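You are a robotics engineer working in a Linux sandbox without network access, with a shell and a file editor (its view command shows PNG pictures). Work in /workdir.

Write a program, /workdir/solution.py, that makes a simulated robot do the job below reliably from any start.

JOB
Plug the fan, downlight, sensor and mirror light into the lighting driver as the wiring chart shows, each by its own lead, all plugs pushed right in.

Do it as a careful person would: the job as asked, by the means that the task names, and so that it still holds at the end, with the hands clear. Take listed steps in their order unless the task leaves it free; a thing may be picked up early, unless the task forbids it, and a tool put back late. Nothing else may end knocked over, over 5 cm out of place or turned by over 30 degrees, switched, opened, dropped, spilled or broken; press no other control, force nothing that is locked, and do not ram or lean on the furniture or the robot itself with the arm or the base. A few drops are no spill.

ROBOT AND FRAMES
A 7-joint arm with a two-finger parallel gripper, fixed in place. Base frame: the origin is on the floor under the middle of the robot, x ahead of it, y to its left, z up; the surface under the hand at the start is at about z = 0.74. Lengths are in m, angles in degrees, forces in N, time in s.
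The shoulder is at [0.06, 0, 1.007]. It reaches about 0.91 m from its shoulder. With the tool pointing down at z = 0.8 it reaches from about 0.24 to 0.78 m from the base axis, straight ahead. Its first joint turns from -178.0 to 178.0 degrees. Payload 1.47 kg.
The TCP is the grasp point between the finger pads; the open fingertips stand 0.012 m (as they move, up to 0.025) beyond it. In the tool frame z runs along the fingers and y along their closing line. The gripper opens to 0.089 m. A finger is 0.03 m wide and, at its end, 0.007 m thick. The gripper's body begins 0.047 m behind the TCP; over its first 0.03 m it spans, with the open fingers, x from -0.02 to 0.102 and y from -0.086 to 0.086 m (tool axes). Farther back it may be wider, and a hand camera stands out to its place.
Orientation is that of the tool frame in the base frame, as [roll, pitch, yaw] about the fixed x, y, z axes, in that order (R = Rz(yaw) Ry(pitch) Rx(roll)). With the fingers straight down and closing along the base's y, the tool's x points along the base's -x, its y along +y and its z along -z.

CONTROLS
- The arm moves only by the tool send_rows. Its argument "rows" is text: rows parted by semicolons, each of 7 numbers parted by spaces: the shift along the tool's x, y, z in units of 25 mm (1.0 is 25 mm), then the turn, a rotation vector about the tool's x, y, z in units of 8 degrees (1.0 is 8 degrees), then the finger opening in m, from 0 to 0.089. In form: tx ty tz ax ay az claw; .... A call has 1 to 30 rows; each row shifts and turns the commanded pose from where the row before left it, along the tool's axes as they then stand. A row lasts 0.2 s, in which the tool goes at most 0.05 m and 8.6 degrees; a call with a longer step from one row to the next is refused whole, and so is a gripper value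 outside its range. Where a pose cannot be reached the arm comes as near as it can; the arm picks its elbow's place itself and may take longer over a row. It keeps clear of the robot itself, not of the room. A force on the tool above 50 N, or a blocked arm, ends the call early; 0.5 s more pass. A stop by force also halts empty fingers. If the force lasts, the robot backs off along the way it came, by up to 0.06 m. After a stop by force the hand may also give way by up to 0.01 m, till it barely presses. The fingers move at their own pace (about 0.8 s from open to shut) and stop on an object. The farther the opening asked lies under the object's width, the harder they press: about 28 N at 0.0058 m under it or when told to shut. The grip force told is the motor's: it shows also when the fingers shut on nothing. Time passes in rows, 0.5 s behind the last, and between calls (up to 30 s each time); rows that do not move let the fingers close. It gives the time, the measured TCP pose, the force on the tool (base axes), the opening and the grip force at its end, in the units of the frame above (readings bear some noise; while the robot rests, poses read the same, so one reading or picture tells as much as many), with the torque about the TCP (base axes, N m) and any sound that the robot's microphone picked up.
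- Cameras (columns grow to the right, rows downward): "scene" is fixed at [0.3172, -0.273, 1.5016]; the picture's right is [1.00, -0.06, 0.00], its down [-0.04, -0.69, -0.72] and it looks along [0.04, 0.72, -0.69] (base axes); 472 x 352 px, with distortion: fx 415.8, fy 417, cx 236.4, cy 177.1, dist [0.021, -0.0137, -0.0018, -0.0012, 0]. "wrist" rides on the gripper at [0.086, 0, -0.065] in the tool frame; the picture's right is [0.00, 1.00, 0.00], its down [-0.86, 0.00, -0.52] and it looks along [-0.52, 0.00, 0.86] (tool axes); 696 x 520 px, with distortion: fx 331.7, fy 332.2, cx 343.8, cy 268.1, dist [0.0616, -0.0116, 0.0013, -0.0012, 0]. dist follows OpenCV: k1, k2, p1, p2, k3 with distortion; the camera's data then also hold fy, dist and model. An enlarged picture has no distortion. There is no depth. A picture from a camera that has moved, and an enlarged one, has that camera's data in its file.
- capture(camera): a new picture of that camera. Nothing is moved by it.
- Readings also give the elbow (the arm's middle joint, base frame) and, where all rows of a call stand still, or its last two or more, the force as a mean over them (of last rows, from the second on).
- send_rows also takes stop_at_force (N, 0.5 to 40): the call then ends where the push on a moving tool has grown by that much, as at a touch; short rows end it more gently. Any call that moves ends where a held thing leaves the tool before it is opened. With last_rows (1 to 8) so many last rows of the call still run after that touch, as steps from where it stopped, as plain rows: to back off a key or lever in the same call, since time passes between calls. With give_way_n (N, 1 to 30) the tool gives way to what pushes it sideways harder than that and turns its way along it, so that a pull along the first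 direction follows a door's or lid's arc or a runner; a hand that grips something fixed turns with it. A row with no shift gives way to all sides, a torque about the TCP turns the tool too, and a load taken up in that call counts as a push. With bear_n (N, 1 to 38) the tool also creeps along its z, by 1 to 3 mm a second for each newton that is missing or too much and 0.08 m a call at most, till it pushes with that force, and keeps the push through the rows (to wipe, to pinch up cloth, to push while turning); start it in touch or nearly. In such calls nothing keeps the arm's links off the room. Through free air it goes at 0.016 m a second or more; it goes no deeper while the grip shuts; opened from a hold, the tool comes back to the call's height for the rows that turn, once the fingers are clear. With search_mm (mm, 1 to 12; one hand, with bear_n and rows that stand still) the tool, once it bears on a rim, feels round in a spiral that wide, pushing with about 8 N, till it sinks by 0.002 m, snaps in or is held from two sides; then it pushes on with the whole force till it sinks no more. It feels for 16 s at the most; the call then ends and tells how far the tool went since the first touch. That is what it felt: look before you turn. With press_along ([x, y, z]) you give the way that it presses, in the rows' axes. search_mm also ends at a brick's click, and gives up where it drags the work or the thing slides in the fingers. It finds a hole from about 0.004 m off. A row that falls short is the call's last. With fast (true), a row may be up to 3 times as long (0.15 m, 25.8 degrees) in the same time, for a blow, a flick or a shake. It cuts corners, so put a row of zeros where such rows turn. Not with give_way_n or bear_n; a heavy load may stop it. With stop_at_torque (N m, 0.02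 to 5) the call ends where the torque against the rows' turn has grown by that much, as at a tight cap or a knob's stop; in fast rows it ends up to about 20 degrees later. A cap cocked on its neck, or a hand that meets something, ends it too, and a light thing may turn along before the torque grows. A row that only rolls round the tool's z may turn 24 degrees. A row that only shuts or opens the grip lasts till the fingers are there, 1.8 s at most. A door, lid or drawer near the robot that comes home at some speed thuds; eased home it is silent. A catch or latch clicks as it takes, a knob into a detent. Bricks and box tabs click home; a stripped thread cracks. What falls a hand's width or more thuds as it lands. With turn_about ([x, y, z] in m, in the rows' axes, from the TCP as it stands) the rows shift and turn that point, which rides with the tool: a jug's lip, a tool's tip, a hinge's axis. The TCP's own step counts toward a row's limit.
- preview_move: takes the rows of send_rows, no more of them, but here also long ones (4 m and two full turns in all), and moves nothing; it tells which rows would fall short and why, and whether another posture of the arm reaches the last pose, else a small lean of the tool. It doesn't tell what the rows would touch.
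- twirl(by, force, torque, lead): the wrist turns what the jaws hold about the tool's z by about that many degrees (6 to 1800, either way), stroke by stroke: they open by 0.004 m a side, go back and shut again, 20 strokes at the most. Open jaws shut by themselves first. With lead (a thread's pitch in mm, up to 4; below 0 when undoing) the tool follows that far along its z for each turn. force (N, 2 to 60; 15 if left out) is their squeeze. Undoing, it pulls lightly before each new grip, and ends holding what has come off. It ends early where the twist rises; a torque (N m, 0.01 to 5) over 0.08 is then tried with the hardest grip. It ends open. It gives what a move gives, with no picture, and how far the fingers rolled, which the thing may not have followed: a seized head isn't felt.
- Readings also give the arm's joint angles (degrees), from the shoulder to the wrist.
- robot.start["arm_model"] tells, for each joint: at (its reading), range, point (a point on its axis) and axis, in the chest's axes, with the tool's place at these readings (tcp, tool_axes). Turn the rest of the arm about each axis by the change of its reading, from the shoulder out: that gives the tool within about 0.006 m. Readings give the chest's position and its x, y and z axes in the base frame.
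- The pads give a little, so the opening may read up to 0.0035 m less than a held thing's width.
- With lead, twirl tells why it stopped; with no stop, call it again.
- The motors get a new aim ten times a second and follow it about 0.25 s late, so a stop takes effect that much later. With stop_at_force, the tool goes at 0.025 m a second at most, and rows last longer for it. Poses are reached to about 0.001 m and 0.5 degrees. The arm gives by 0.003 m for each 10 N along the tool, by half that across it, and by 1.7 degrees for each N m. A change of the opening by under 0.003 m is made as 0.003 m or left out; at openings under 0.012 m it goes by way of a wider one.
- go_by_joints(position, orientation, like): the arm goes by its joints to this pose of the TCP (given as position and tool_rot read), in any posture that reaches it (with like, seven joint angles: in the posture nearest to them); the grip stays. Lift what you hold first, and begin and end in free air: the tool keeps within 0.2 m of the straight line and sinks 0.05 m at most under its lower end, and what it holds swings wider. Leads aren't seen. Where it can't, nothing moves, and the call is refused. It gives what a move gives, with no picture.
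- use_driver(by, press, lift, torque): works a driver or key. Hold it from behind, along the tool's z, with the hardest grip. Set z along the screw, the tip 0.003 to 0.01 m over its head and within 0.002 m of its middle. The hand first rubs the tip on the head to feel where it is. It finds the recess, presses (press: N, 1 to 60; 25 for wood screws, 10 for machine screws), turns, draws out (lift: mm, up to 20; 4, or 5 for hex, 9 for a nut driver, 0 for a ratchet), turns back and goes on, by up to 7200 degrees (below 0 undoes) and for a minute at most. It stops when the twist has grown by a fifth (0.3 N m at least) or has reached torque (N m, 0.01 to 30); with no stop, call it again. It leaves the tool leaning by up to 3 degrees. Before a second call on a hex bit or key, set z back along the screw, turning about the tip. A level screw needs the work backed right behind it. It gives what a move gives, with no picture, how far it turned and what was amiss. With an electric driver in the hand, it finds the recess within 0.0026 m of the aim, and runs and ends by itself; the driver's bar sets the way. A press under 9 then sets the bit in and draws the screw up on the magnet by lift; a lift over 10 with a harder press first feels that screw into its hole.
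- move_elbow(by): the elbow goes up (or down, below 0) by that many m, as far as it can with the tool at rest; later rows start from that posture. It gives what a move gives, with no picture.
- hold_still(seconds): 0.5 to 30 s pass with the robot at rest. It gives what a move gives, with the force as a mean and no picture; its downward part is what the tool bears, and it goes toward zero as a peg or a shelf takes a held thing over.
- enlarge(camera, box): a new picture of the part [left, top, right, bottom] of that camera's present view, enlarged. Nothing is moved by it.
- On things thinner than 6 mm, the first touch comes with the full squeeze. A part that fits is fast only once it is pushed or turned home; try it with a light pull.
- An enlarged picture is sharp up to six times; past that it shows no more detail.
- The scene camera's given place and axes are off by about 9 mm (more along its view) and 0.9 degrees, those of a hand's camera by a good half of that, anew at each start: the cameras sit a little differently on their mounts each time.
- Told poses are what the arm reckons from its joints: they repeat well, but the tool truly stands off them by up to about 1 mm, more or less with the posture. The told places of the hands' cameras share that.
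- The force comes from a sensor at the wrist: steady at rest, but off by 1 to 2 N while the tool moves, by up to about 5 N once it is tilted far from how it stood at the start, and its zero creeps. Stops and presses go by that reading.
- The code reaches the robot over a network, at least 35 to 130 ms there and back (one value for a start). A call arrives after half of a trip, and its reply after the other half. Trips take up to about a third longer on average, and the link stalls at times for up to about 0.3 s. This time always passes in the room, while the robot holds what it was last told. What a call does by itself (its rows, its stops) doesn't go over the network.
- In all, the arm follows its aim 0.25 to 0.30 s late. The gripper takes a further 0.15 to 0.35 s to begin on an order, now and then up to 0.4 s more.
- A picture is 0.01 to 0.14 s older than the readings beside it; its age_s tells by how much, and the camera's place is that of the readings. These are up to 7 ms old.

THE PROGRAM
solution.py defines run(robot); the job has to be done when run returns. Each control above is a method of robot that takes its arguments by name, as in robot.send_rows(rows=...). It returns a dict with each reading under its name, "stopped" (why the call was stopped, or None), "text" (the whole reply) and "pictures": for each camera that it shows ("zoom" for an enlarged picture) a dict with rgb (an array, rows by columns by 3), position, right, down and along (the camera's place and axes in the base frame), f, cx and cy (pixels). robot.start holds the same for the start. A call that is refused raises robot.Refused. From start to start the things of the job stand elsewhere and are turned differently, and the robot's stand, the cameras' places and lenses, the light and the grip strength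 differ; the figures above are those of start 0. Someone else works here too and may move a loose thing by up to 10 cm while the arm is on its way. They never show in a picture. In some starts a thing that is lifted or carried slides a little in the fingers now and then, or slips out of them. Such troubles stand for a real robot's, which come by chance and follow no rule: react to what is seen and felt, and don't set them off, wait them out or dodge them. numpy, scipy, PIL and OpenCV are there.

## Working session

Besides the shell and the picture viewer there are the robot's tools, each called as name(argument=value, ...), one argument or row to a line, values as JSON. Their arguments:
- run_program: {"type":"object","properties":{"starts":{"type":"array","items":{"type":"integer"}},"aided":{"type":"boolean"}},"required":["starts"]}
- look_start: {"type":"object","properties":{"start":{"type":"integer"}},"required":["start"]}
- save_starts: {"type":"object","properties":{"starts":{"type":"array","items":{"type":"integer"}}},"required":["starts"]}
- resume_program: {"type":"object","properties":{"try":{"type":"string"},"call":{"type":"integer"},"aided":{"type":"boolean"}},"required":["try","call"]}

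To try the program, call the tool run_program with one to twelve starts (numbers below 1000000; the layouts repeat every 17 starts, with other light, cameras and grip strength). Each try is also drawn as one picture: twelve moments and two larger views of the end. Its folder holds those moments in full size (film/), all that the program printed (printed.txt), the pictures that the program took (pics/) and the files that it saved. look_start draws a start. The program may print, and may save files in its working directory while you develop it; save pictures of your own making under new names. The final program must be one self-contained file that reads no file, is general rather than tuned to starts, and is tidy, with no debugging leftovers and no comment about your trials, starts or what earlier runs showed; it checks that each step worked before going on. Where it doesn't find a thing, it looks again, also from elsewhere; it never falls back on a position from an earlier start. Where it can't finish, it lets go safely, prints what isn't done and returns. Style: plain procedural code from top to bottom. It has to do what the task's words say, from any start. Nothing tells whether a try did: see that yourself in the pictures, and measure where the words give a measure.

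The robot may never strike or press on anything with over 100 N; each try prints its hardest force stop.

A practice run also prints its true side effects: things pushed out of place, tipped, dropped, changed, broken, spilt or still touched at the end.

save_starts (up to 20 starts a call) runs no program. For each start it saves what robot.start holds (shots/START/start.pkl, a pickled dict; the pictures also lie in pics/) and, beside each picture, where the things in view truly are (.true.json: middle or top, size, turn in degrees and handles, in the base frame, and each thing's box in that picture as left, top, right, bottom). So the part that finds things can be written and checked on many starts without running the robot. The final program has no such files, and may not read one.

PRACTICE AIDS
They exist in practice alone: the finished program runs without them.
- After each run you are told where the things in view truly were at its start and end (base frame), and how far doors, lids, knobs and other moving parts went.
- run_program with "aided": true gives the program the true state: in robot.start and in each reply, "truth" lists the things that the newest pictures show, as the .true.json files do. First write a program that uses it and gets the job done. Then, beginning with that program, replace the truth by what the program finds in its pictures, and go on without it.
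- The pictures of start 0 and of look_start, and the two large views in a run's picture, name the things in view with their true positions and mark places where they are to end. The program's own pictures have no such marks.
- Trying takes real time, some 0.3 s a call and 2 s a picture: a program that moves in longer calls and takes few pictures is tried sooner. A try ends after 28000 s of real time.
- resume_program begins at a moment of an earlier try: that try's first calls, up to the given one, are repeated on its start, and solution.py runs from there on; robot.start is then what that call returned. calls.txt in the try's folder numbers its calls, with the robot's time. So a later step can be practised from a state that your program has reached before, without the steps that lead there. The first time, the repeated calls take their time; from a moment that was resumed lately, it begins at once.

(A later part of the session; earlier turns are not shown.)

```bash
cd /workdir && cat src/60_grasp.py
```

```text
# ---------------------------------------------------------------- choosing a grip

def fixed_points(job, middle):
    """Points near there on the row of boxes, on the fans, domes and tubes that stand on them, and on the plugs that are in."""
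    plain = [(0.0, z) for z in np.arange(0, 0.071, 0.005)] + [(x, 0.071) for x in np.arange(0, 0.1, 0.005)]
    tall = ([(x, 0.080) for x in np.arange(0.008, 0.03, 0.005)] + [(0.032, z) for z in np.arange(0.08, 0.118, 0.005)]
            + [(x, 0.117) for x in np.arange(0.032, 0.1, 0.005)])
    boxes = [(x, y, z) for y in np.arange(middle[1] - 0.13, middle[1] + 0.13, 0.005)
             for x, z in plain + (tall if abs(y) > DRIVER_TOP[1] / 2 + 0.03 else [])]
    plugs = [socket["at"] + [-out, y * half, z * half] for socket in job["sockets"] if socket["plugged"]
             for out, half in zip(np.arange(0.005, 0.06, 0.005), [PLUG_HALF[1]] * 6 + [CABLE_WIDTH] * 2 + [CABLE_WIDTH / 2] * 3)
             for y, z in itertools.product((-1, 1), repeat=2)]
    return np.array(boxes + plugs)


def hand_gaps(position, angles, opening, points, wanted=False):
    """How far each point is from the hand; below 0 inside it, and between its fingers unless it is wanted there."""
    local = (points - position) @ tool_axes(*angles)
    x, y, up = local[:, 0], np.abs(local[:, 1]) - opening / 2, FINGERTIP - local[:, 2]
    gaps = np.full(len(points), np.inf)
    for above, front, back, side in HAND:
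        outside = np.stack([np.maximum(front - x, x - back), np.maximum(y - side, np.where(wanted, -y, -1.0)), above - up])
        gaps = np.minimum(gaps, np.linalg.norm(np.maximum(outside, 0), axis=0) + np.minimum(outside.max(0), 0))
    return gaps


def clear_way(job, start, end, opening=AJAR):
    """Whether the hand keeps off what is fixed on a straight move from one pose to another."""
    return all(hand_gaps(position, angles, opening, fixed_points(job, position)).min() > 0.001
               for position, angles in zip(np.linspace(start[0], end[0], 9)[1:], np.linspace(start[1], end[1], 9)[1:]))


def wrist_strain(job, position, angles):
    """By how many degrees the last joint would be past its end if the elbow didn't give way."""
    return max(0.0, abs(angles[0] - azimuth(job, position) + 180.0) - 175.0)


def grip_choices(leans, rolls, backs, openings, floors):
    """All grips with these leans and rolls of the hand, shifts toward the cable, openings and fingertip heights.

    The turn is the hand's heading less the plug's: at -180 the camera is on the pin's side."""
    return [{"turn": turn, "lean": lean, "roll": roll, "back": back, "opening": opening, "floor": floor,
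             "cost": abs(lean) / 12 + abs(roll) / 8 + (turn == -180) + abs(back - backs[0]) * 100 + (openings[0] - opening) * 100}
            for turn, lean, roll, back, opening, floor in itertools.product((0, -180, -360), leans, rolls, backs, openings, floors)]


def place_grip(thing, grip):
    """The grip's TCP and angles on a thing, and how far the fingertips then pass the thing's middle."""
    flip = -1 if grip["turn"] == -180 else 1
    angles = np.array([thing["angles"][0] + grip["turn"], flip * grip["lean"], flip * grip["roll"]], float)
    axes = tool_axes(*angles)
    droop = FINGER_WIDTH / 2 * abs(axes[2, 0]) + (grip["opening"] / 2 + FINGER_END) * abs(axes[2, 1])
    beyond = min(0.006, (thing["at"][2] - grip["floor"] - droop) / -axes[2, 2])
    position = thing["at"] - plug_axes(thing["angles"])[:, 0] * grip["back"] + axes[:, 2] * (beyond - FINGERTIP)
    return {**grip, "position": position, "angles": angles, "beyond": beyond}


def clear_grips(job, thing, obstacles, choices, least_beyond):
    """Those of the grips on a thing that keep the hand off what is fixed and off the other leads, the best first.

    Grips that are like one that has been tried at this place come later."""
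    fixed, grips = fixed_points(job, thing["at"]), []
    obstacles = obstacles[np.linalg.norm(obstacles[:, :2] - thing["at"][:2], axis=1) < 0.07]
    for grip in (place_grip(thing, choice) for choice in choices):
        pose = grip["position"], grip["angles"]
        if grip["beyond"] < least_beyond or wrist_strain(job, *pose) > MOST_STRAIN:
            continue
        raised = obstacles[obstacles[:, 2] > grip["floor"] - 0.0005]
        weights = np.where(raised[:, 2] > grip["floor"] + 0.018, 0.3, 1.0)
        touch = weights @ np.clip(0.0025 - hand_gaps(*pose, grip["opening"], raised[:, :3], raised[:, 3] == WANTED), 0, 0.006) / 0.03
        if touch < 1 and hand_gaps(*pose, grip["opening"], fixed).min() > 0.002:
            grip["touch"] = touch
            grip["cost"] += 3 * touch + 200 * max(0.0, 0.005 - grip["beyond"]) + wrist_strain(job, *pose) / 30
            grip["cost"] += 4 * sum(np.exp(-(np.linalg.norm(pose[0] - tried) / 0.005) ** 2) for tried in job["grips"])
            grips.append(grip)
    return sorted(grips, key=lambda grip: grip["cost"])


def other_than(plug, points):
    """The lead points that aren't the plug's own body or the start of its own cable."""
    local = (points[:, :3] - plug["at"]) @ plug_axes([*plug["angles"][:2], 0])
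    own = (points[:, 3] == plug["colour"]) & (np.abs(local[:, 0] + 0.012) < 0.033) & (np.abs(local[:, 1]) < 0.0115)
    return points[~own]


def way_into(grip):
    """The poses by which the hand comes into a grip: high over it, just short of it, and the grip's own."""
    short = grip["position"] - 0.075 * tool_axes(*grip["angles"])[:, 2]
    return [(position, grip["angles"]) for position in (np.array([*short[:2], TRAVEL_HEIGHT]), short, grip["position"])]


def carrying_way(start, end):
    """The poses by which a plug goes up, clear of the boxes, over, and down to a pose."""
    (first, first_angles), (last, last_angles) = start, end
    return [(np.array([first[0], first[1], CARRY_HEIGHT]), first_angles),
            (np.array([min(first[0], -0.06), first[1], CARRY_HEIGHT]), first_angles),
            (np.array([min(last[0], -0.06), last[1], CARRY_HEIGHT]), last_angles), end]


def can_carry(job, grip, end):
    """Whether the arm can get into a grip, and from there over to a pose."""
    return within_reach(job, way_into(grip) + carrying_way((grip["position"], grip["angles"]), end))


def seated_pose(plug, grip, socket, roll):
    """The TCP and angles at which the held plug is right in the socket, rolled by that much about its pin."""
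    aim = Rotation.from_euler("x", roll, degrees=True).as_matrix() @ plug_axes([*plug["angles"][:2], grip["roll"]]).T
    heading, roll, pitch = Rotation.from_matrix(aim @ tool_axes(*grip["angles"]) @ FINGERS_DOWN).as_euler("ZXY", degrees=True)
    return seat(socket) + aim @ (grip["position"] - plug["at"]), np.array([grip["turn"] + wrap(heading - grip["turn"]), -pitch, roll])


def grip_for_plugging(job, plug, points, socket):
    """A grip in which the plug can be picked up and pushed into the socket; None if there is none."""
    choices = grip_choices((0, 10, 20), (0, 8, -8, 15, -15), (0.007, 0.003, 0.012, 0.017), (AJAR, 0.02), (0.001, 0.0048))
    fixed, plans, postures = fixed_points(job, socket["at"]), [], set()
    for grip in clear_grips(job, plug, other_than(plug, points), choices, 0.0005):
        for roll in (0,) if socket["is_port"] else (0, 15, -15):
            posture, seated = (grip["turn"], grip["lean"], grip["roll"], roll), seated_pose(plug, grip, socket, roll)
            strain = wrist_strain(job, *seated)
            if posture not in postures and strain < MOST_STRAIN and hand_gaps(*seated, AJAR, fixed).min() > 0.002:
                postures.add(posture)
                plans.append((grip["cost"] + abs(roll) / 10 + strain / 30, {**grip, "socket_roll": roll}, seated))
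    for _, grip, seated in sorted(plans, key=lambda plan: plan[0])[:30]:
        if can_carry(job, grip, (seated[0] + [0.008, 0, 0], seated[1])):
            return grip
    return None


def crowding(job, colour, spot, places):
    """How bad each place is for the plug that now lies at the spot: near other leads, the boxes or the edge, or too far off."""
    points = job["points"]
    own = np.flatnonzero(points[:, 3] == colour)
    others = np.delete(points, own[along_cable(points[own], spot) < 0.16], 0) if len(own) else points
    room = cKDTree(others[:, :2]).query(places[:, :2])[0]
    way = np.linalg.norm((places - spot)[:, :2], axis=1)
    costs = 0.15 * way + np.maximum(0.04 - way, 0) - np.minimum(room, 0.04) + 0.5 * np.maximum(np.abs(places[:, 0] + 0.145) - 0.035, 0)
    for socket in job["wiring"][colour]:
        costs += socket["plugged"] * np.maximum(np.linalg.norm(places - socket["at"], axis=1) - 0.65 * LEAD_LENGTH, 0)
    return costs


def around(point, distances):
    """Places on level rings round a point."""
    return np.array([point + distance * level(heading) for distance in distances for heading in range(0, 360, 20)])


def laying_pose(thing, grip, place, turn):
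    """The TCP and angles that lay the held thing down at a place, turned by that much."""
    swing = Rotation.from_euler("z", turn, degrees=True).as_matrix()
    return place + swing @ (grip["position"] - thing["at"]), grip["angles"] + [turn, 0, 0]


def where_to_lay(job, plug, grip):
    """The pose in which to lay a gripped plug down in the open, if possible turned toward the boxes."""
    places = around(np.array([*plug["at"][:2], PLUG_HALF[2]]), (0.03, 0.06, 0.09, 0.12, 0.15))
    costs = crowding(job, plug["colour"], plug["at"], places)
    toward_boxes = -float(np.clip(plug["angles"][0], -45, 45))
    for k, turn in itertools.product(np.argsort(costs)[:10], (toward_boxes, 0.0)):
        position, angles = laying_pose(plug, grip, places[k], turn)
        if clear_way(job, (position + [0, 0, 0.05], angles), (position, angles)) and can_carry(job, grip, (position, angles)):
            return position, angles
    return None


def best_hold(job, points, colour, cable, costs):
    """The best place for a grip on that colour's cable among the lead points, and the grips there; None if there is none.

    The costs tell how unsuited each of the cable's points on the map is."""
    choices = grip_choices((0, 12, -12), (0, 10, -10), (0.0,), (AJAR, 0.016), (-0.002,))
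    own = points[(points[:, 3] == colour) & (points[:, 0] > TABLE_FRONT + 0.005), :3]
    costs, best = costs[cKDTree(cable[:, :2]).query(own[:, :2])[1]], {"cost": 12.0}
    while len(own) and costs.min() < best["cost"]:
        cost, apart = costs.min(), np.linalg.norm(own - own[costs.argmin()], axis=1)
        costs[apart < 0.006] = np.inf
        middle, patch = own[apart < 0.005].mean(0), own[apart < 0.01, :2] - own[apart < 0.01, :2].mean(0)
        along, across = np.linalg.svd(patch)[2]
        if len(patch) >= 8 and np.abs(patch @ across).max() < 0.005:
            hold, marked = {"at": middle, "angles": np.array([bearing(along) % 180, 0, 0])}, points.copy()
            marked[(points[:, 3] == colour) & (np.linalg.norm(points[:, :3] - middle, axis=1) < 0.022), 3] = WANTED
            grips = clear_grips(job, hold, marked, choices, 0.0005)
            if grips and cost + grips[0]["cost"] < best["cost"]:
                best = {**hold, "grips": grips, "cost": cost + grips[0]["cost"]}
    return best if "grips" in best else None


def places_to_lay_out(job, colour, legs):
    """Places for the hold on a lead, and headings for its legs from there, that put its plugs in the open; the best first."""
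    x, y, headings = (part.ravel() for part in np.meshgrid(np.arange(-0.29, -0.08, 0.02), np.arange(-0.44, 0.45, 0.02),
                                                           np.arange(-105, 106, 15)))
    ends = x + 1j * y
    landing = np.array([leg + along + 1j * aside for leg in legs for along in (-0.01, 0.015)
                        for aside in np.linspace(-0.025, 0.025, 5) * len(legs)])
    landings = ends[:, None] + np.exp(1j * np.radians(headings))[:, None] * landing
    points = job["points"]
    others = np.append(points[points[:, 3] != colour, :2], [[1.0, 0.0]], 0)
    room = cKDTree(others).query(np.stack([landings.real, landings.imag], -1), distance_upper_bound=0.03)[0]
    costs = (4 * np.maximum(1 - room / 0.03, 0) + 40 * np.maximum(np.abs(landings.real + 0.155) - 0.035, 0)).mean(1)
    costs += 3 * np.abs(landings.imag.mean(1) - np.mean([socket["at"][1] for socket in empty_sockets(job, colour)]))
    costs += np.abs(headings) / 300 + 5 * np.maximum(-0.26 - x, 0)
    for filled in filled_seats(job, colour):
        costs += 30 * np.maximum(np.hypot(x - filled[0], y - filled[1]) - 0.8 * (LEAD_LENGTH - legs[0]), 0)
    return [(costs[k], np.array([x[k], y[k], 0.0]), headings[k]) for k in np.argsort(costs)[:40]]


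def laying_out_way(job, colour, grip, legs, end, heading, angles):
    """The poses by which a lead is lifted till its plugs hang, taken over, and laid out to the end, plugs first."""
    start, leg = grip["position"], max(legs)
    top, touch = leg + 0.09 + FINGERTIP, end + (leg + 0.02) * level(heading)
    way = [start + [0, 0, 0.03], [min(start[0], -0.13), start[1], top / 2], [-0.17, np.clip(start[1], -0.33, 0.22), top], touch + [0, 0, top]]
    for swing, spare in zip(np.radians([0, 22, 45, 68, 87]), (0.02, 0.005, -0.005, 0.0, 0.02)):
        way.append(touch - (leg + spare) * np.sin(swing) * level(heading) + [0, 0, FINGERTIP + (leg + spare) * np.cos(swing)])
    way = np.array(way)
    for filled in filled_seats(job, colour):
        slack = max(0.85 * (LEAD_LENGTH - leg), np.linalg.norm(way[0] - filled))
        way = filled + (way - filled) * np.minimum(1, slack / np.linalg.norm(way - filled, axis=1, keepdims=True))
    return [(position, grip["angles"] if k < 3 else angles) for k, position in enumerate(way)]


def plan_laying_out(job, colour, hold, legs, heading):
    """A grip on the hold and the way on from it, for a lead whose legs now have that heading; None if there is none."""
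    plans, postures = [], {}
    for grip in hold["grips"]:
        postures.setdefault((grip["turn"], grip["lean"], grip["roll"]), grip)
    for (cost, end, new_heading), grip, whole in itertools.product(places_to_lay_out(job, colour, legs), postures.values(), (0, 360, -360)):
        angles = grip["angles"] + [wrap(new_heading - heading) + whole, 0, 0]
        strain = max(wrist_strain(job, end + reach * level(new_heading), angles) for reach in (0, max(legs)))
        if strain < 30:
            plans.append((cost + grip["cost"] + strain / 20 + abs(angles[0] - grip["angles"][0]) / 400, grip, end, new_heading, angles))
    plans.sort(key=lambda plan: plan[0])
    for _, grip, end, new_heading, angles in (plans[int(k ** 1.8)] for k in range(int(len(plans) ** (1 / 1.8)))):
        way = laying_out_way(job, colour, grip, legs, end, new_heading, angles)
        if within_reach(job, way_into(grip) + way):
            say("   lay out", hold["at"] * 1000, np.array(legs) * 1000, grip_text(grip), "from", round(heading), "to", end[:2] * 1000, new_heading)
            return grip, way
    return None
```

```bash
cd /workdir && cat src/70_act.py src/80_plan.py src/90_run.py
```

```text
# ---------------------------------------------------------------- handling the plugs

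def rise(job):
    """Go straight up, if the tool is too low to travel."""
    position = tool_pose(job)[0]
    if position[2] < TRAVEL_HEIGHT:
        move(job, [position[0], position[1], TRAVEL_HEIGHT])


def let_go(job, opening=AJAR):
    """Open the fingers and draw them back along their own length."""
    set_claw(job, opening)
    position, angles = tool_pose(job)
    move(job, position - 0.05 * tool_axes(*angles)[:, 2], step=0.01, stop_at_force=SNAG_FORCE)
    rise(job)
    job["claw"] = AJAR


def reach_for(job, grip):
    """Bring the hand over a grip."""
    job["claw"] = grip["opening"]
    return all(move(job, *pose) for pose in way_into(grip)[:2])


def close_on(job, grip, least, most):
    """Lower the hand gently into a grip and shut it. Unless it then holds something of that width, it lets go again."""
    job["grips"].append(grip["position"])
    move(job, grip["position"] - 0.04 * tool_axes(*grip["angles"])[:, 2], grip["angles"], step=0.02)
    move(job, grip["position"], grip["angles"], step=0.004, stop_at_force=TOUCH_FORCE)
    short = np.linalg.norm(tool_pose(job)[0] - grip["position"])
    held = short < np.clip(grip["beyond"] + 0.001, 0.002, 0.0055) - min(grip["floor"], 0) and least < set_claw(job, 0.0) < most
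    say("   grip", held, "short", round(short * 1000, 1), "width", job["reading"]["grip_width"])
    if not held:
        let_go(job, grip["opening"])
    return held


def still_there(job, plug):
    """Whether the hand camera shows the plug where it was measured."""
    view = look(job)
    marks = colours_at(job, view, plug["at"] + grid([-0.011, -0.004, 0], [0.002, 0, 0], [0, 0.002, 0], 12, 5) @ plug_axes(plug["angles"]).T)
    note(job, "hover", views=[view["told"]], plug=plug, share=np.mean(marks == plug["colour"]))
    return np.sum(marks == plug["colour"]) >= 3 * np.sum(marks == BARE)


def pick_up(job, plug, grip):
    """Grip the plug, provided that it still lies where it was measured."""
    if reach_for(job, grip) and still_there(job, plug) and close_on(job, grip, 0.012, 0.0175):
        grip["position"], grip["angles"] = tool_pose(job)
        return True
    say("   not picked")
    rise(job)
    return False


def haul(job, position, angles=None):
    """Move with a lead in the hand, stopping if it catches or slips out."""
    return move(job, position, angles, step=0.02, stop_at_force=SNAG_FORCE)


def carry(job, position, angles):
    """Take the held plug up, over and down to a pose."""
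    return all(haul(job, *pose) for pose in carrying_way(tool_pose(job), (position, angles)))


def lay_down(job, height):
    """Lower what the hand holds till it touches or the TCP is at that height, and let go."""
    position, angles = tool_pose(job)
    for x in np.arange(position[0], position[0] - 0.1, -0.02):
        if clear_way(job, ([x, *position[1:]], angles), ([x, position[1], height], angles)):
            haul(job, [x, *position[1:]])
            move(job, [*tool_pose(job)[0][:2], height], step=0.004, stop_at_force=TOUCH_FORCE)
            break
    let_go(job)


def press(job, force, rows, **options):
    """Bear on the socket with that force."""
    ahead = [float(part) for part in tool_axes(*tool_pose(job)[1])[0]]
    send(job, [[0, 0, 0, 0, 0, 0, job["claw"]]] * rows, bear_n=force, press_along=ahead, **options)


def push_home(job, position, angles):
    """Push the held plug into its socket, feeling for the hole if need be. Tells whether it snapped in."""
    job["heard"] = ""
    move(job, position + [0.004, 0, 0], angles, step=0.001, stop_at_force=5)
    for search in (0, 4, 7):
        if "snap" in job["heard"] and search or job["reading"]["grip_width"] < 0.01:
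            break
        if search:
            say("   search", search, (tool_pose(job)[0] - position) * 1000)
            press(job, 20, 3, search_mm=search)
        press(job, PUSH_FORCE + search, 8)
        press(job, 1, 6)
    off = tool_pose(job)[0] - position
    say("   pushed", off * 1000, job["heard"])
    return "snap" in job["heard"] and "pop" not in job["heard"] and np.linalg.norm(off[1:]) < 0.012


def plug_in(job, sighting):
    """Pick the plug up and put it into its socket; if it won't go in, lay it down again. Tells whether it tried."""
    plug, socket = sighting["plug"], sighting["socket"]
    grip = plug and grip_for_plugging(job, plug, sighting["near"], socket)
    if not grip:
        return False
    say("   plug in", grip_text(grip))
    if not pick_up(job, plug, grip):
        return True
    position, angles = seated_pose(plug, grip, socket, grip["socket_roll"])
    table_level = grip["position"][2] - plug["at"][2] + PLUG_HALF[2]
    if (plug["at"] + plug_axes(plug["angles"])[:, 0] * (PLUG_HALF[0] + PIN_LENGTH))[0] > -0.002:
        haul(job, grip["position"] - level(plug["angles"][0]) * 0.015)
    if carry(job, position - [0.03, 0, 0], angles) and haul(job, position - [0.018, 0, 0], angles):
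        note(job, "hand", views=[look(job, box=[250, 270, 440, 470])["told"]], plug=plug, grip=dict(grip), pose=tool_pose(job))
        if push_home(job, position, angles):
            socket["plugged"] = True
            let_go(job)
            return True
        move(job, tool_pose(job)[0] - [0.03, 0, 0], step=0.003, stop_at_force=25)
        laying = where_to_lay(job, {**plug, "angles": np.zeros(3), "at": seat(socket)}, {**grip, "position": position, "angles": angles})
        if laying is not None:
            carry(job, laying[0] + [0, 0, 0.02], laying[1])
    lay_down(job, table_level)
    return True


def shift_plug(job, sighting):
    """Take a plug that can't be gripped well, by any part of its body, and lay it in the open. Tells whether it tried."""
    plug, postures = sighting["plug"], {}
    choices = grip_choices((0, 15, -15), (0, 10, -10, 20, -20, 28, -28), (0.004, -0.005, 0.013, -0.014, 0.021, -0.022),
                           (AJAR, 0.019), (0.001, 0.0048))
    for grip in clear_grips(job, plug, other_than(plug, sighting["near"]), choices, -0.002) if plug else ():
        postures.setdefault((grip["turn"], grip["lean"], grip["roll"]), grip)
    for grip in list(postures.values())[:6]:
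        laying = within_reach(job, way_into(grip)) and where_to_lay(job, plug, grip)
        if laying:
            say("   shift", grip_text(grip), "to", laying[0] * 1000, laying[1][0])
            if pick_up(job, plug, grip):
                slid = grip["position"] - level(plug["angles"][0]) * np.sign(grip["back"]) * 0.035 + [0, 0, 0.003]
                if abs(grip["back"]) > 0.01 and clear_way(job, (grip["position"], grip["angles"]), (slid, grip["angles"])):
                    haul(job, slid)
                carry(job, laying[0] + [0, 0, 0.02], laying[1])
                lay_down(job, laying[0][2])
            return True
    return False


def lay_out(job, colour):
    """Lift a lead by its cable, off and from under the others, and lay it on top with its plugs in the open.

    A lead with both plugs loose is taken by its middle, else near the loose plug. Tells whether it tried."""
    cable, lengths = job["leads"][colour]["cable"], job["leads"][colour]["lengths"]
    whole = not filled_seats(job, colour)
    if len(cable) < 20:
        return False
    costs = 60 * np.abs(lengths - LEAD_LENGTH / 2) if whole else 20 * np.abs(lengths - 0.09) + 20 * (lengths < 0.035)
    costs += sum(4 * np.exp(-(np.linalg.norm((cable - tried)[:, :2], axis=1) / 0.025) ** 2) for tried in job["holds"])
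    rough = best_hold(job, job["points"] - [0, 0, 0.004, 0], colour, cable, costs)
    spot = rough["at"] if rough else cable[costs.argmin()]
    job["holds"].append(spot)
    views, _ = look_closely(job, spot)
    near = np.concatenate([lead_points(job, views, spot, 0.07), pins_and_boots(job, views[-1], spot)])
    hold = best_hold(job, near, colour, cable, costs + 20 * (np.abs(cable - spot)[:, :2].max(1) > 0.04))
    note(job, "cable", views=[v["told"] for v in views], at=spot, colour=colour, plug=None, points=near)
    if hold is None:
        say("   no hold", spot * 1000, rough is None)
        return False
    apart = np.linalg.norm((cable - hold["at"])[:, :2], axis=1)
    length = lengths[apart.argmin()]
    legs = [length - 0.017, LEAD_LENGTH - length - 0.017] if whole else [length]
    heading = hold["angles"][0] + 90 * whole
    heading += 180 * ((cable[(apart < apart.min() + 0.1) & (lengths <= length)].mean(0) - hold["at"]) @ level(heading) < 0)
    plan = plan_laying_out(job, colour, hold, legs, heading)
    if plan is None:
        say("   no way", hold["at"] * 1000, len(hold["grips"]))
        return False
    grip, way = plan
    if reach_for(job, grip) and close_on(job, grip, 0.001, 0.006):
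        if all(haul(job, *pose) for pose in way):
            job["on_top"] = colour
        say("   held", job["reading"]["grip_width"])
        lay_down(job, FINGERTIP + CABLE_WIDTH / 2)
    rise(job)
    return True
# ---------------------------------------------------------------- what to do next

def lies_badly(job, colour):
    """Whether a loose plug of that lead is hidden, or the whole lead lies near the boxes or under a lead that is in."""
    spots, points = job["leads"][colour]["spots"], job["points"]
    if len(spots) < len(empty_sockets(job, colour)):
        return True
    if filled_seats(job, colour):
        return False
    if job["on_top"] == colour:
        return spots[-1][0] > -0.06
    tied = points[np.isin(points[:, 3], [other for other in job["wiring"] if filled_seats(job, other)]), :2]
    return spots[-1][0] > -0.11 or cKDTree(points[points[:, 3] == colour, :2]).query(tied)[0].min(initial=1) < 0.012


def hindrance(job, colour):
    """How far this lead, once it is plugged in, would lie over the other loose leads toward their middles."""
    left, right = (socket["at"][:2] for socket in job["wiring"][colour])
    bend = (left + right) / 2 - [np.sqrt(max(LEAD_LENGTH ** 2 - np.sum((left - right) ** 2), 0)) / 2, 0]
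    course = cKDTree(np.concatenate([np.linspace(end, bend, 40) for end in (left, right)]))
    others = [lead for other, lead in job["leads"].items() if other != colour and empty_sockets(job, other)]
    return sum((2 * lead["lengths"][course.query(lead["cable"][:, :2])[0] < 0.02].max(initial=0) / LEAD_LENGTH) ** 2 for lead in others)


def next_lead(job):
    """The lead to work on: one that is begun, else the handiest and least hindering; one that keeps failing waits its turn."""
    colours = [colour for colour in job["wiring"] if empty_sockets(job, colour)]
    return min(colours, default=None,
               key=lambda colour: (job["steps"][colour] // 9, len(empty_sockets(job, colour)), colour != job["on_top"],
                                   hindrance(job, colour) + 0.6 * lies_badly(job, colour)))


def socket_for(job, colour, spot, spots, middle):
    """The socket for the plug at the spot, chosen so that the lead's two legs won't cross."""
    sockets = sorted(empty_sockets(job, colour), key=lambda socket: -socket["at"][1])
    others = [other for other in spots if other is not spot]
    if len(sockets) == 2 and others:
        return sockets[int(np.cross(others[0] - spot, middle - spot)[2] > 0)]
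    return min(sockets, key=lambda socket: np.linalg.norm(socket["at"] - spot))


def sight_plug(job, colour, spot, spots):
    """Look closely at a spot: gives the plug there, if it is made out, the leads round it and the socket that it is for."""
    points = job["points"]
    middle = np.append(points[points[:, 3] == colour, :3], [spot], 0).mean(0)
    views, enlarged = look_closely(job, spot)
    plug = measure_plug(job, views, enlarged, colour, spot)
    near = np.concatenate([lead_points(job, views, spot, 0.06), pins_and_boots(job, views[-1], plug["at"] * [1, 1, 0] + [0, 0, PLUG_HALF[2]] if plug else spot)])
    if plug:
        outward = bearing(plug["at"] - middle)
        plug["angles"][0] = outward + wrap(plug["angles"][0] - outward)
    note(job, "close", views=[v["told"] for v in views], enlarged=[v["told"] for v in enlarged], at=spot, colour=colour, plug=plug, points=near)
    say(" ", NAMES[colour], spot[:2] * 1000, plug and (plug["at"] * 1000).round().tolist(), plug and plug["angles"].round().tolist(), "->", round(socket_for(job, colour, spot, spots, middle)["at"][1], 3))
    return {"colour": colour, "spot": spot, "plug": plug, "near": near, "socket": socket_for(job, colour, spot, spots, middle)}


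def work_on(job, colour):
    """Do one thing for a lead: plug in one of its plugs, or else bring them to where they can be gripped.

    Each way of going about it comes later the more often it has been tried."""
    job["steps"][colour] += 1
    job["on_top"] = colour if job["on_top"] == colour else None
    spots, sightings = job["leads"][colour]["spots"], {}
    options = [((-1.0 if lies_badly(job, colour) else 0.7) + 0.3 * job["laid_out"][colour], None, lay_out)]
    for (k, spot), (act, delay) in itertools.product(enumerate(spots), ((plug_in, 0.0), (shift_plug, 1.5))):
        tried = sum(earlier is act and np.linalg.norm(spot - place) < 0.015 for earlier, place in job["tries"])
        options.append((tried + delay + 0.05 * k, k, act))
    for _, k, act in sorted(options, key=lambda option: option[0]):
        if act is lay_out:
            job["laid_out"][colour] += 1
            if lay_out(job, colour) or lay_out(job, colour):
                return
        else:
            sightings[k] = sightings.get(k) or sight_plug(job, colour, spots[k], spots)
            if act(job, sightings[k]):
                job["tries"].append((act, spots[k]))
                return
    say("   nothing to do")
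    job["steps"][colour] += 3
def run(robot):
    picture = robot.start["pictures"]["wrist"]
    tool = Rotation.from_euler("xyz", robot.start["tool_rot"], degrees=True).as_matrix()
    job = {"robot": robot, "reading": robot.start, "heard": "", "claw": AJAR, "frame": BASE_FRAME, "mount": np.zeros(6),
           "eye": np.subtract(picture["position"], robot.start["position"]) @ tool, "sockets": [],
           "steps": dict.fromkeys(NAMES, 0), "laid_out": dict.fromkeys(NAMES, 0), "on_top": None, "tries": [], "grips": [], "holds": []}
    if not survey(job):
        print("Not done: the driver and the eight sockets weren't found, so nothing is plugged in.")
        return
    job["wiring"] = read_chart(job)
    if job["wiring"] is None:
        print("Not done: the wiring chart couldn't be read, so nothing is plugged in.")
        return
    look_over_table(job)
    for _ in range(MOST_STEPS):
        colour = next_lead(job)
        if colour is None:
            print("All eight plugs are in, as the chart shows.")
            return
        work_on(job, colour)
        look_over_table(job)
    for colour in job["wiring"]:
        for socket in empty_sockets(job, colour):
            print(f"Not done: the {NAMES[colour]} lead isn't plugged into {'the driver' if socket['is_port'] else 'its fitting'}.")
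```

```bash
cd /workdir && cat src/30_driver.py src/31_sockets.py src/40_chart.py src/45_survey.py
```

```text
# ---------------------------------------------------------------- the driver, the fittings and their sockets

def row_frame(origin, heading):
    return np.asarray(origin, float), Rotation.from_euler("z", heading, degrees=True).as_matrix()


def driver_frame(view):
    """The row's frame, roughly, from the driver's black top with its white label; None if that isn't in view."""
    step = 0.004
    points = grid([-0.9, -0.9, TABLE_Z + BOX_HEIGHT], [0, step, 0], [step, 0, 0], 450, 450)
    top, inside = sample(view, np.log(cv2.GaussianBlur(grey(view), (0, 0), 0.7) + 8), points)
    offsets = grid([-30 * step, -30 * step, 0], [0, step, 0], [step, 0, 0], 61, 61)
    best, frame = 0.86, None
    for heading in np.arange(0, 180, 2.5):
        deep, wide = np.abs(offsets @ level(heading)), np.abs(offsets @ level(heading + 90))
        lid = (deep < DRIVER_TOP[0] / 2 - step) & (wide < DRIVER_TOP[1] / 2 - step)
        label = (deep < DRIVER_LABEL[0] / 2) & (wide < DRIVER_LABEL[1] / 2)
        weight = (lid / lid.sum()).astype(np.float32)
        pattern = (weight * (label - label[lid].mean()) / label[lid].std()).astype(np.float32)
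        variance = cv2.filter2D(top * top, -1, weight) - cv2.filter2D(top, -1, weight) ** 2
        score = cv2.filter2D(top, -1, pattern) / np.sqrt(np.maximum(variance, 0.04))
        score[cv2.filter2D(inside.astype(np.float32), -1, weight) < 0.999] = 0
        at = np.unravel_index(score.argmax(), score.shape)
        if score[at] > best:
            ahead = heading if level(heading) @ (points[at] - SHOULDER) > 0 else heading - 180
            best = score[at]
            frame = row_frame(points[at] - level(ahead) * DRIVER_TOP[0] / 2 - [0, 0, BOX_HEIGHT], ahead)
    return frame


def find_driver(job):
    """Set the row's frame from the first pictures, or else by looking round from above."""
    for picture in job["robot"].start["pictures"].values():
        frame = driver_frame(as_view(picture, BASE_FRAME, np.zeros(6)))
        if frame is not None:
            job["frame"] = frame
            return True
    here = azimuth(job, tool_pose(job)[0])
    for swing in (0, -40, -80, -40, 0, 40, 80):
        eye = SHOULDER + level(here + swing) * 0.32 + [0, 0, 0.17]
        frame = driver_frame(look_from(job, eye, (here + swing - 20, 5, 0))) or driver_frame(look(job, "scene"))
        if frame is not None:
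            job["frame"] = frame
            return True
    return False


def peak_offset(before, at, after):
    return 0.5 * (before - after) / min(before - 2 * at + after, -1e-9)


def holes_in(view, left, right, reach):
    """The sockets seen on the row's front between two values of y, within reach of the sockets' height.

    Each comes as its pixel and whether it is a port of the driver (a bright ring) or a fitting's (a dark dot)."""
    step, margin = 0.0004, 16
    columns, rows = int((left - right) / step) + 2 * margin, int(2 * reach / step) + 2 * margin
    corner = np.array([0, left + margin * step, SOCKET_HEIGHT + reach + margin * step])
    front, inside = sample(view, grey(view), grid(corner, [0, -step, 0], [0, 0, -step], columns, rows))
    radius = np.hypot(*np.mgrid[-margin:margin + 1, -margin:margin + 1]) * step
    dot = cv2.GaussianBlur((radius > SOCKET_RADIUS).astype(np.float32), (0, 0), 1.2)
    ring = np.exp(-0.5 * ((radius - SOCKET_RADIUS) / 0.0006) ** 2).astype(np.float32) + 0.3 * dot
    inner = np.s_[margin:-margin, margin:-margin]
    whole = ndimage.minimum_filter(inside, 2 * margin + 1)[inner]
    around = cv2.blur(front, (2 * margin + 1, 2 * margin + 1))[inner]
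    middle = cv2.blur(front, (7, 7))[inner]
    holes = []
    for is_port, pattern, least, plausible in ((True, ring, 0.6, middle < 1.1 * around), (False, dot, 0.85, middle < 0.5 * around)):
        score = cv2.matchTemplate(front, pattern, cv2.TM_CCOEFF_NORMED)
        peaks = (score == ndimage.maximum_filter(score, 2 * margin)) & (score > least) & whole & plausible
        for j, i in np.argwhere(peaks[1:-1, 1:-1]) + 1:
            across = i + margin + peak_offset(*score[j, i - 1:i + 2])
            down = j + margin + peak_offset(*score[j - 1:j + 2, i])
            holes.append((project(view, corner - [0, across * step, down * step]), is_port))
    return holes


def gather_holes(job, pictures, with_ports):
    """The sightings of sockets in the pictures, from left to right in one group for each socket."""
    sightings = []
    for picture in pictures:
        view = as_view(picture, job["frame"], job["mount"])
        for pixel, is_port in holes_in(view, 0.5, -0.5, 0.02):
            if with_ports or not is_port:
                sightings.append({"picture": picture, "pixel": pixel, "is_port": is_port,
                                  "at": on_plane(view, pixel, 2, SOCKET_HEIGHT)})
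    sightings.sort(key=lambda s: -s["at"][1])
    gaps = [k for k in range(1, len(sightings))
            if sightings[k - 1]["at"][1] - sightings[k]["at"][1] > (0.012 if with_ports else 0.04)]
    groups = [sightings[a:b] for a, b in zip([0] + gaps, gaps + [len(sightings)])]
    return [group for group in groups if len(group) >= 2]


def calibrate(job, groups):
    """Fit the camera's mount and the sockets' places to the sightings, and lay the row's frame through the sockets.

    Gives the median error in pixels."""
    def pixel_errors(x):
        return np.concatenate([project(as_view(s["picture"], job["frame"], x[:6]), place) - s["pixel"]
                               for group, place in zip(groups, x[6:].reshape(-1, 3)) for s in group])

    def errors(x):
        places = x[6:].reshape(-1, 3)
        off_line = places[:, 0] - np.polyval(np.polyfit(places[:, 1], places[:, 0], 1), places[:, 1])
        return np.concatenate([pixel_errors(x), x[:3] / 0.015, x[3:6] / 0.03, off_line / 0.001,
                               (places[:, 2] - places[:, 2].mean()) / 0.001])

    guess = np.concatenate([job["mount"]] + [np.median([s["at"] for s in group], 0) for group in groups])
    x = least_squares(errors, guess, x_scale=0.001, loss="soft_l1").x
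    error = float(np.median(np.abs(pixel_errors(x))))
    origin, basis = job["frame"]
    places = x[6:].reshape(-1, 3)
    ports = [place for place, group in zip(places, groups) if group[0]["is_port"]]
    slope, offset = np.polyfit(places[:, 1], places[:, 0], 1)
    middle = np.mean(ports, 0)[1] if len(ports) == 4 else 0.0
    new_origin = origin + basis @ [offset + slope * middle, middle, places[:, 2].mean() - SOCKET_HEIGHT]
    job["frame"] = row_frame(new_origin, bearing(basis @ [1.0, -slope, 0.0]))
    job["mount"] = x[:6]
    job["sockets"] = [{"at": (origin + basis @ place - new_origin) @ job["frame"][1], "is_port": group[0]["is_port"],
                       "pictures": [s["picture"] for s in group], "plugged": False}
                      for place, group in zip(places, groups)]
    return error


# ---------------------------------------------------------------- the wiring chart

def lettering(patch, dark):
    """The word or digit in a patch, cut to its own bounds and scaled to one size; None if there is none."""
    ink = cv2.normalize(-patch if dark else patch, None, 0, 255, cv2.NORM_MINMAX).astype(np.uint8)
    mask = cv2.threshold(ink, 0, 1, cv2.THRESH_OTSU)[1]
    height, width = mask.shape
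    letters = [(x, y, x + w, y + h) for x, y, w, h, _ in cv2.connectedComponentsWithStats(mask)[2][1:]
               if x > 0 and y > 0 and x + w < width and y + h < height and h > 0.25 * height]
    if not letters:
        return None
    (left, top), (right, bottom) = np.min(letters, 0)[:2], np.max(letters, 0)[2:]
    sign = cv2.resize(ink[top:bottom, left:right].astype(np.float32), (96 if dark else 16, 20), interpolation=cv2.INTER_AREA)
    sign = cv2.GaussianBlur(sign, (0, 0), 1.0).ravel()
    return unit(sign - sign.mean())


def socket_labels(job, socket):
    """The lettering over a socket, as each picture of it shows it."""
    step, width = 0.0004, 0.030 if socket["is_port"] else 0.088
    points = grid(socket["at"] + [0, width / 2, 0.031], [0, -step, 0], [0, 0, -step], int(width / step), 62)
    labels = []
    for picture in socket["pictures"]:
        view = as_view(picture, job["frame"], job["mount"])
        patch, inside = sample(view, grey(view), points)
        labels.append(lettering(patch, not socket["is_port"]) if inside.all() else None)
    return [label for label in labels if label is not None]


def chart_rows(job, view):
    """For each colour, the digit to the left of its bar on the chart and the word to the right; None if not in view."""
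    bars = {}
    for colour in HUES:
        count, parts, stats, _ = cv2.connectedComponentsWithStats(np.uint8(colours_in(job, view) == colour))
        if count < 2:
            return None
        pixels = np.argwhere(parts == 1 + stats[1:, cv2.CC_STAT_AREA].argmax())[:, ::-1].astype(float)
        middle = pixels.mean(0)
        way = np.linalg.svd(pixels - middle, full_matrices=False)[2][0]
        ends = middle + np.percentile((pixels - middle) @ way, [0.5, 99.5])[:, None] * way
        bars[colour] = ends[np.argsort(-rays(view, ends)[:, 1])]
    order = sorted(bars, key=lambda colour: -rays(view, bars[colour].mean(0))[2])
    sheet = np.array([[(0, row), (1, row)] for row in range(len(order))], float).reshape(-1, 2)
    to_picture = cv2.findHomography(sheet, np.concatenate([bars[colour] for colour in order]))[0]
    if to_picture is None:
        return None

    def patch(left, right, row):
        spots = np.stack(np.meshgrid(np.arange(left, right, 0.004), row + np.arange(-0.55, 0.27, 0.012)), -1)
        pixels = cv2.perspectiveTransform(spots, to_picture).astype(np.float32)
        return cv2.remap(grey(view), pixels, None, cv2.INTER_CUBIC)

    rows = {colour: (lettering(patch(-0.30, -0.04, row), False), lettering(patch(1.03, 1.90, row), True))
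            for row, colour in enumerate(order)}
    return None if any(sign is None for pair in rows.values() for sign in pair) else rows


def match_chart(job, rows):
    """For each colour, the port and the fitting's socket whose labels its row of the chart repeats; None if in doubt."""
    wiring = {colour: [] for colour in rows}
    for side, is_port in enumerate((True, False)):
        sockets = [s for s in job["sockets"] if s["is_port"] == is_port]
        labels = [socket_labels(job, s) for s in sockets]
        likeness = np.array([[max([label @ row[side] for label in seen], default=0.0) for seen in labels]
                             for row in rows.values()])
        for colour, alike, k in zip(rows, likeness, linear_sum_assignment(-likeness)[1]):
            if alike[k] < max(0.6, alike.max()):
                return None
            wiring[colour].append(sockets[k])
    return wiring


def read_chart(job):
    """For each colour, its port and its fitting's socket. In doubt it looks again at the chart and at the labels."""
    for y, heading in ((0.0, -10.0), (0.12, -25.0), (-0.12, 5.0), (0.12, 0.0), (-0.12, -25.0)):
        rows = chart_rows(job, look_from(job, (-0.08 - abs(y) / 2, y, 0.36), (heading, 33.0, 0.0)))
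        wiring = rows and match_chart(job, rows)
        if wiring:
            return wiring
        for socket in job["sockets"]:
            socket["pictures"].append(look_at(job, socket["at"] + [0, 0, 0.035], socket["at"] + [-0.15, y / 3, 0.14])["told"])
    return None


def survey(job):
    """Find the driver, measure the eight sockets and the hand camera's mount. Tells whether all were found."""
    if not find_driver(job):
        return False
    view = look_from(job, (-0.16, 0.0, 0.34), (-10.0, 0.0, 0.0))
    job["frame"] = driver_frame(as_view(view["told"], BASE_FRAME, job["mount"])) or job["frame"]
    view = as_view(view["told"], job["frame"], job["mount"])
    tint, inside = sample(view, chroma(view["rgb"]), grid([-0.04, 0.25, 0], [0, -0.005, 0], [-0.005, 0, 0], 100, 30))
    job["table_colour"] = np.median(tint[inside], 0)
    pictures = []
    for shift in (0.0, 0.04, -0.04):
        for x, y, z, heading, pitch in SOCKET_VIEWS:
            pictures.append(look_from(job, (x, y + shift, z), (heading, pitch, 0.0))["told"])
        for with_ports in (False, True):
            groups = gather_holes(job, pictures, with_ports)
            error = calibrate(job, groups) if len(groups) >= 3 else np.inf
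        if error < 1.0 and [s["is_port"] for s in job["sockets"]].count(True) == 4 and len(job["sockets"]) == 8:
            return True
    return False
```

```bash
cd /workdir && cat dev/build.sh dev/common.py dev/x_creep.py dev/t_ghost.py dev/steps.py dev/edit.py; ls runs | tail -30
```

```text
#!/bin/bash
cd /workdir; python3 - "$@" <<'PY'
import glob,sys
parts=[open(f).read().strip('\n') for f in sorted(glob.glob('src/*.py'))+sys.argv[1:]]
open('solution.py','w').write('\n\n\n'.join(parts)+'\n')
PY
python3 -m py_compile solution.py
import pickle, time, traceback
LOG=[]; TXT=open('log.txt','w')
np.set_printoptions(precision=3,suppress=True,linewidth=200)
def note(job,kind,**k):
    e=dict(kind=kind,frame=job['frame'],mount=job['mount'],table_colour=job.get('table_colour'),plugged=[s['at'] for s in job['sockets'] if s.get('plugged')],time=job['reading']['time_s'],**k)
    for key in ('views','enlarged'):
        if key in e: e[key]=[{**p,'rgb':cv2.imencode('.png',np.asarray(p['rgb']))[1]} for p in e[key]]
    if kind=='map': e['state']={q:job[q] for q in ('frame','mount','eye','sockets','wiring','table_colour')}; e['state']=pickle.dumps(e['state'])
    LOG.append(e)
def say(*a): print(*[np.round(x,1) if isinstance(x,np.ndarray) else round(float(x),4) if isinstance(x,float) else x for x in a],file=TXT,flush=True)
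def say_move(job,position,angles,options):
    p,a=tool_pose(job); r=job['reading']
    if options.get('stop_at_force') in (4,5): return
    loose=position[2]>0.12
    if r['stopped'] or np.linalg.norm(p-position)>(0.04 if loose else 0.004) or np.abs(a-angles).max()>(15 if loose else 3):
        I=lambda v:np.rint(v).astype(int).tolist()
        say('   MOVE',I(np.array(position)*1000),I(angles),'got',I(p*1000),I(a),'F',I(r['contact_force']),r['grip_width'],'J',I(r['joint angles']),str(r['stopped'])[:50],r.get('heard',''))
def grip_text(g): return ' '.join(f"{q[:2]}={g[q]*(1000 if q in ('back','opening','beyond','floor') else 1):.3g}" for q in ('turn','lean','roll','back','opening','floor','socket_roll','beyond','touch') if q in g)
real_run=run
def run(robot):
    t=time.time()
    try: real_run(robot)
    except Exception: say(traceback.format_exc()); print(traceback.format_exc()[-300:])
    finally: pickle.dump(LOG,open('log.pkl','wb')); say('real',round(time.time()-t),'maps',sum(e['kind']=='map' for e in LOG))
def lift_try(job, colour, variant):
    cable, lengths = job["leads"][colour]["cable"], job["leads"][colour]["lengths"]
    costs = 60 * np.abs(lengths - LEAD_LENGTH / 2)
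    spot = cable[costs.argmin()]
    views, _ = look_closely(job, spot)
    hold = best_hold(job, lead_points(job, views, spot, 0.07), colour, cable, costs)
    if hold is None: say("no hold"); return
    grip = hold["grips"][0]; g, a = grip["position"], grip["angles"]
    say(NAMES[colour], variant, hold["at"] * 1000, grip_text(grip))
    if not (reach_for(job, grip) and close_on(job, grip, 0.001, 0.006)): return
    W = []
    def w(tag): W.append(f"{tag}:{job['reading']['grip_width']*1000:.1f}@{job['reading']['time_s']-t0:.0f}")
    def wait(n):
        for _ in range(n):
            job["reading"] = job["robot"].hold_still(seconds=15); w("wait")
    t0 = job["reading"]["time_s"]
    toward = cable[lengths < 0.05].mean(0) - g; toward[2] = 0; toward = unit(toward)
    top = np.array([-0.15, g[1] + toward[1] * 0.2, 0.37])
    if variant == "light": set_claw(job, 0.0025); w("claw")
    move(job, g + [0, 0, 0.03], step=0.02); w("30")
    if variant == "low": wait(2)
    if variant == "slow":
        for k in (1, 2, 3): haul(job, g + (top - g) * k / 3); w("up")
    else:
        move(job, top, step=0.02); w("top")
    if variant == "roll":
        move(job, top, a + [0, 0, 40]); w("roll")
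    wait(3)
    if variant == "slow":
        haul(job, top + [0, 0.2 * np.sign(toward[1]), 0]); w("over"); haul(job, top); w("back")
    move(job, top, a + [40 * np.sign(-180 - a[0]), 0, 0]); w("turn"); move(job, top, a); w("turn")
    move(job, top - [0, 0, 0.08], step=0.02); move(job, [-0.15, g[1] - toward[1] * 0.03, 0.04], step=0.02); w("down")
    say("  ", *W)
    let_go(job)


def real_run(robot):
    picture = robot.start["pictures"]["wrist"]
    tool = Rotation.from_euler("xyz", robot.start["tool_rot"], degrees=True).as_matrix()
    job = {"robot": robot, "reading": robot.start, "heard": "", "claw": AJAR, "frame": BASE_FRAME, "mount": np.zeros(6),
           "eye": np.subtract(picture["position"], robot.start["position"]) @ tool, "sockets": [], "steps": dict.fromkeys(NAMES, 0), "tries": [], "grips": []}
    survey(job); job["wiring"] = read_chart(job); look_over_table(job)
    V = ["low", "slow", "roll", "light", "fast"]; k = int(abs(robot.start["position"][0] * 10000) + abs(job["table_colour"][0] * 1000)) % 5
    for j, c in enumerate((YELLOW, GREEN, RED, BLUE)):
        lift_try(job, c, V[(k + j) % 5]); look_over_table(job)
exec(open('dev/lib.py').read())
ims=[]
def top(P,mid):
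    im=np.full((140,140,3),60,np.uint8)
    for p in P[np.argsort(P[:,2])]:
        if p[3]<4:
            u,v=int(70-(p[1]-mid[1])*1000),int(70-(p[0]-mid[0])*1000); c=np.array([[0,0,255],[255,255,0],[255,0,0],[0,255,0]])[int(p[3])]
            cv2.circle(im,(u,v),1,(255,255,255) if p[2]>0.018 else tuple(map(int,c)),-1)
    return im
for d in sys.argv[1:]:
    for k,e in enumerate([e for e in pickle.load(open(d+'/log.pkl','rb')) if e['kind']=='cable']):
        V=[as_view({**p,'rgb':cv2.imdecode(p['rgb'],1)},e['frame'],e['mount']) for p in e['views']]; job=dict(table_colour=e['table_colour'])
        if (e['points'][:,2]>0.018).sum()<30: continue
        P=lead_points(job,V,e['at'],0.07); pts=grid(e['at']*[1,1,0]+[0.07,0.07,0.002],[0,-0.001,0],[-0.001,0,0],140,140)
        im=np.hstack([sample(V[-1],V[-1]['rgb'],pts)[0],top(e['points'],e['at']),top(P,e['at'])]); cv2.putText(im,f"{d[-2:]}:{k}",(2,12),0,0.45,(255,255,255)); ims.append(im)
save('view/b.png',tile(ims,4))
import sys,re
for d in sys.argv[1:]:
    print('==',d); out=[]
    for l in open(d+'/log.txt'):
        l=re.sub(r'\s+',' ',l.strip()); l=re.sub(r'\.0(?=[,\]])','',l); l=l.replace('[ ','[').replace('. ',' ').replace('.]',']').replace(', ',' ')
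        if l.startswith('map'): out.append('#'+l.split()[1]+'('+l.split()[-1]+')'); continue
        if not out: continue
        if l.startswith('pushed') and l.endswith('snap'): l='SNAP'
        if l.startswith('grip True'): l='G'
        l=re.sub(r' (le=0|ro=0|ba=7|op=24|fl=1|so=0|be=6|to=0)(?= |$)','',l)
        l=re.sub(r'(\d)\.\d+(?=[ \]])',r'\1',l) if not re.match('grip|MOVE|red|blue|green|yellow|drag',l) else l
        l=re.sub(r'^(red|blue|green|yellow) \[(\S+)\.\d* (\S+)\.\d*\] \[',r'\1 [',l)
        l=re.sub(r'stopped in row \d+: ','',l)
        out[-1]+=' | '+l[:150]
    print('\n'.join(out))
def sub(p,a,b):
    p='/workdir/src/'+p; s=open(p).read(); assert s.count(a)==1,(p,a,s.count(a)); open(p,'w').write(s.replace(a,b))
def cut(p,start,end,new):
    p='/workdir/src/'+p; s=open(p).read(); i=s.index(start); j=s.index(end,i+1) if end else len(s); open(p,'w').write(s[:i]+new+s[j:])
016_start15
016_start16
016_start2
016_start3
016_start4
016_start6
016_start8
016_start9
017_start10
017_start16
017_start2
017_start3
017_start4
017_start9
018_start0
018_start10
018_start11
018_start13
018_start14
018_start15
018_start16
018_start2
018_start3
018_start4
018_start8
018_start9
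019_start13
019_start14
019_start6
019_start7
```

```bash
cd /workdir && for d in runs/019_*; do echo == $d; cut -c1-260 $d/log.txt | grep -v '^  File\|^    \S*(.*)$' | head -14; done; cat dev/lib.py
```

```text
== runs/019_start13
map 0 t 50 in 0
yellow light [-257.5  337.8    2.7] tu=-360 le=0 ro=0 ba=0 op=24 fl=-2 be=4.75 to=0
   grip True short 3.5 width 0.0035
   claw:3.5@1 30:3.5@2 top:3.5@7 wait:3.5@22 wait:3.5@38 wait:3.5@54 turn:3.5@55 turn:3.5@57 down:3.5@63
map 1 t 157 in 0
Traceback (most recent call last):
ValueError: 'x' must be finite, check for nan or inf values
== runs/019_start14
map 0 t 46 in 0
yellow light [-210.8  265.8    2. ] tu=-360 le=0 ro=0 ba=0 op=24 fl=-2 be=4 to=0.0387
   grip True short 2.2 width 0.0036
   claw:4.0@1 30:4.0@3 top:3.6@7 wait:3.6@23 wait:3.6@38 wait:3.6@54 turn:3.6@56 turn:3.6@58 down:4.0@63
map 1 t 150 in 0
Traceback (most recent call last):
ValueError: 'x' must be finite, check for nan or inf values
== runs/019_start6
map 0 t 47 in 0
yellow slow [-172.3  291.6    0.5] tu=0 le=0 ro=0 ba=0 op=24 fl=-2 be=2.5 to=0.101
   grip False short 5.2 width 0.0
map 1 t 78 in 0
   MOVE [-328, -557, 98] [-66, -22, 0] got [-321, -532, 105] [-64, -17, 0] F [0, 0, 0] 0.0241 J [-6, 36, -7, 85, 6, 76, -176] stopped in row 7: the force on the tool passed its 
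Traceback (most recent call last):
ValueError: 'x' must be finite, check for nan or inf values
== runs/019_start7
map 0 t 46 in 0
yellow low [-250.1  264.4    1.8] tu=-360 le=0 ro=0 ba=0 op=24 fl=-2 be=3.81 to=0
   grip True short 1.9 width 0.0036
   30:3.6@1 wait:3.1@16 wait:2.9@32 top:2.9@37 wait:2.9@52 wait:2.9@68 wait:2.9@83 turn:2.3@85 turn:2.3@87 down:2.9@92
map 1 t 179 in 0
   MOVE [-327, -544, 99] [-62, -20, 0] got [-323, -519, 103] [-61, -18, 0] F [0, 1, 0] 0.0237 J [-3, 27, -5, 100, 5, 71, -175] stopped in row 7: the arm was blocked (hand on som 
Traceback (most recent call last):
import sys, glob, pickle, time, json
sys.path.insert(0,'/workdir/dev')
from geo import save, tile
for _f in sorted(glob.glob('/workdir/src/*.py')): exec(compile(open(_f).read(),_f,'exec'))
np.set_printoptions(precision=4,suppress=True,linewidth=200)
def small(im,f): return cv2.resize(im,None,fx=f,fy=f,interpolation=cv2.INTER_AREA)
def say(*a): pass
def note(*a,**k): pass
def say_move(*a): pass
def load(d):
    L=pickle.load(open(d+'/log.pkl','rb'))
    for e in L:
        for key in ('views','enlarged'):
            for p in e.get(key,[]):
                if p['rgb'].ndim<3: p['rgb']=cv2.imdecode(p['rgb'],1)
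    return L
```

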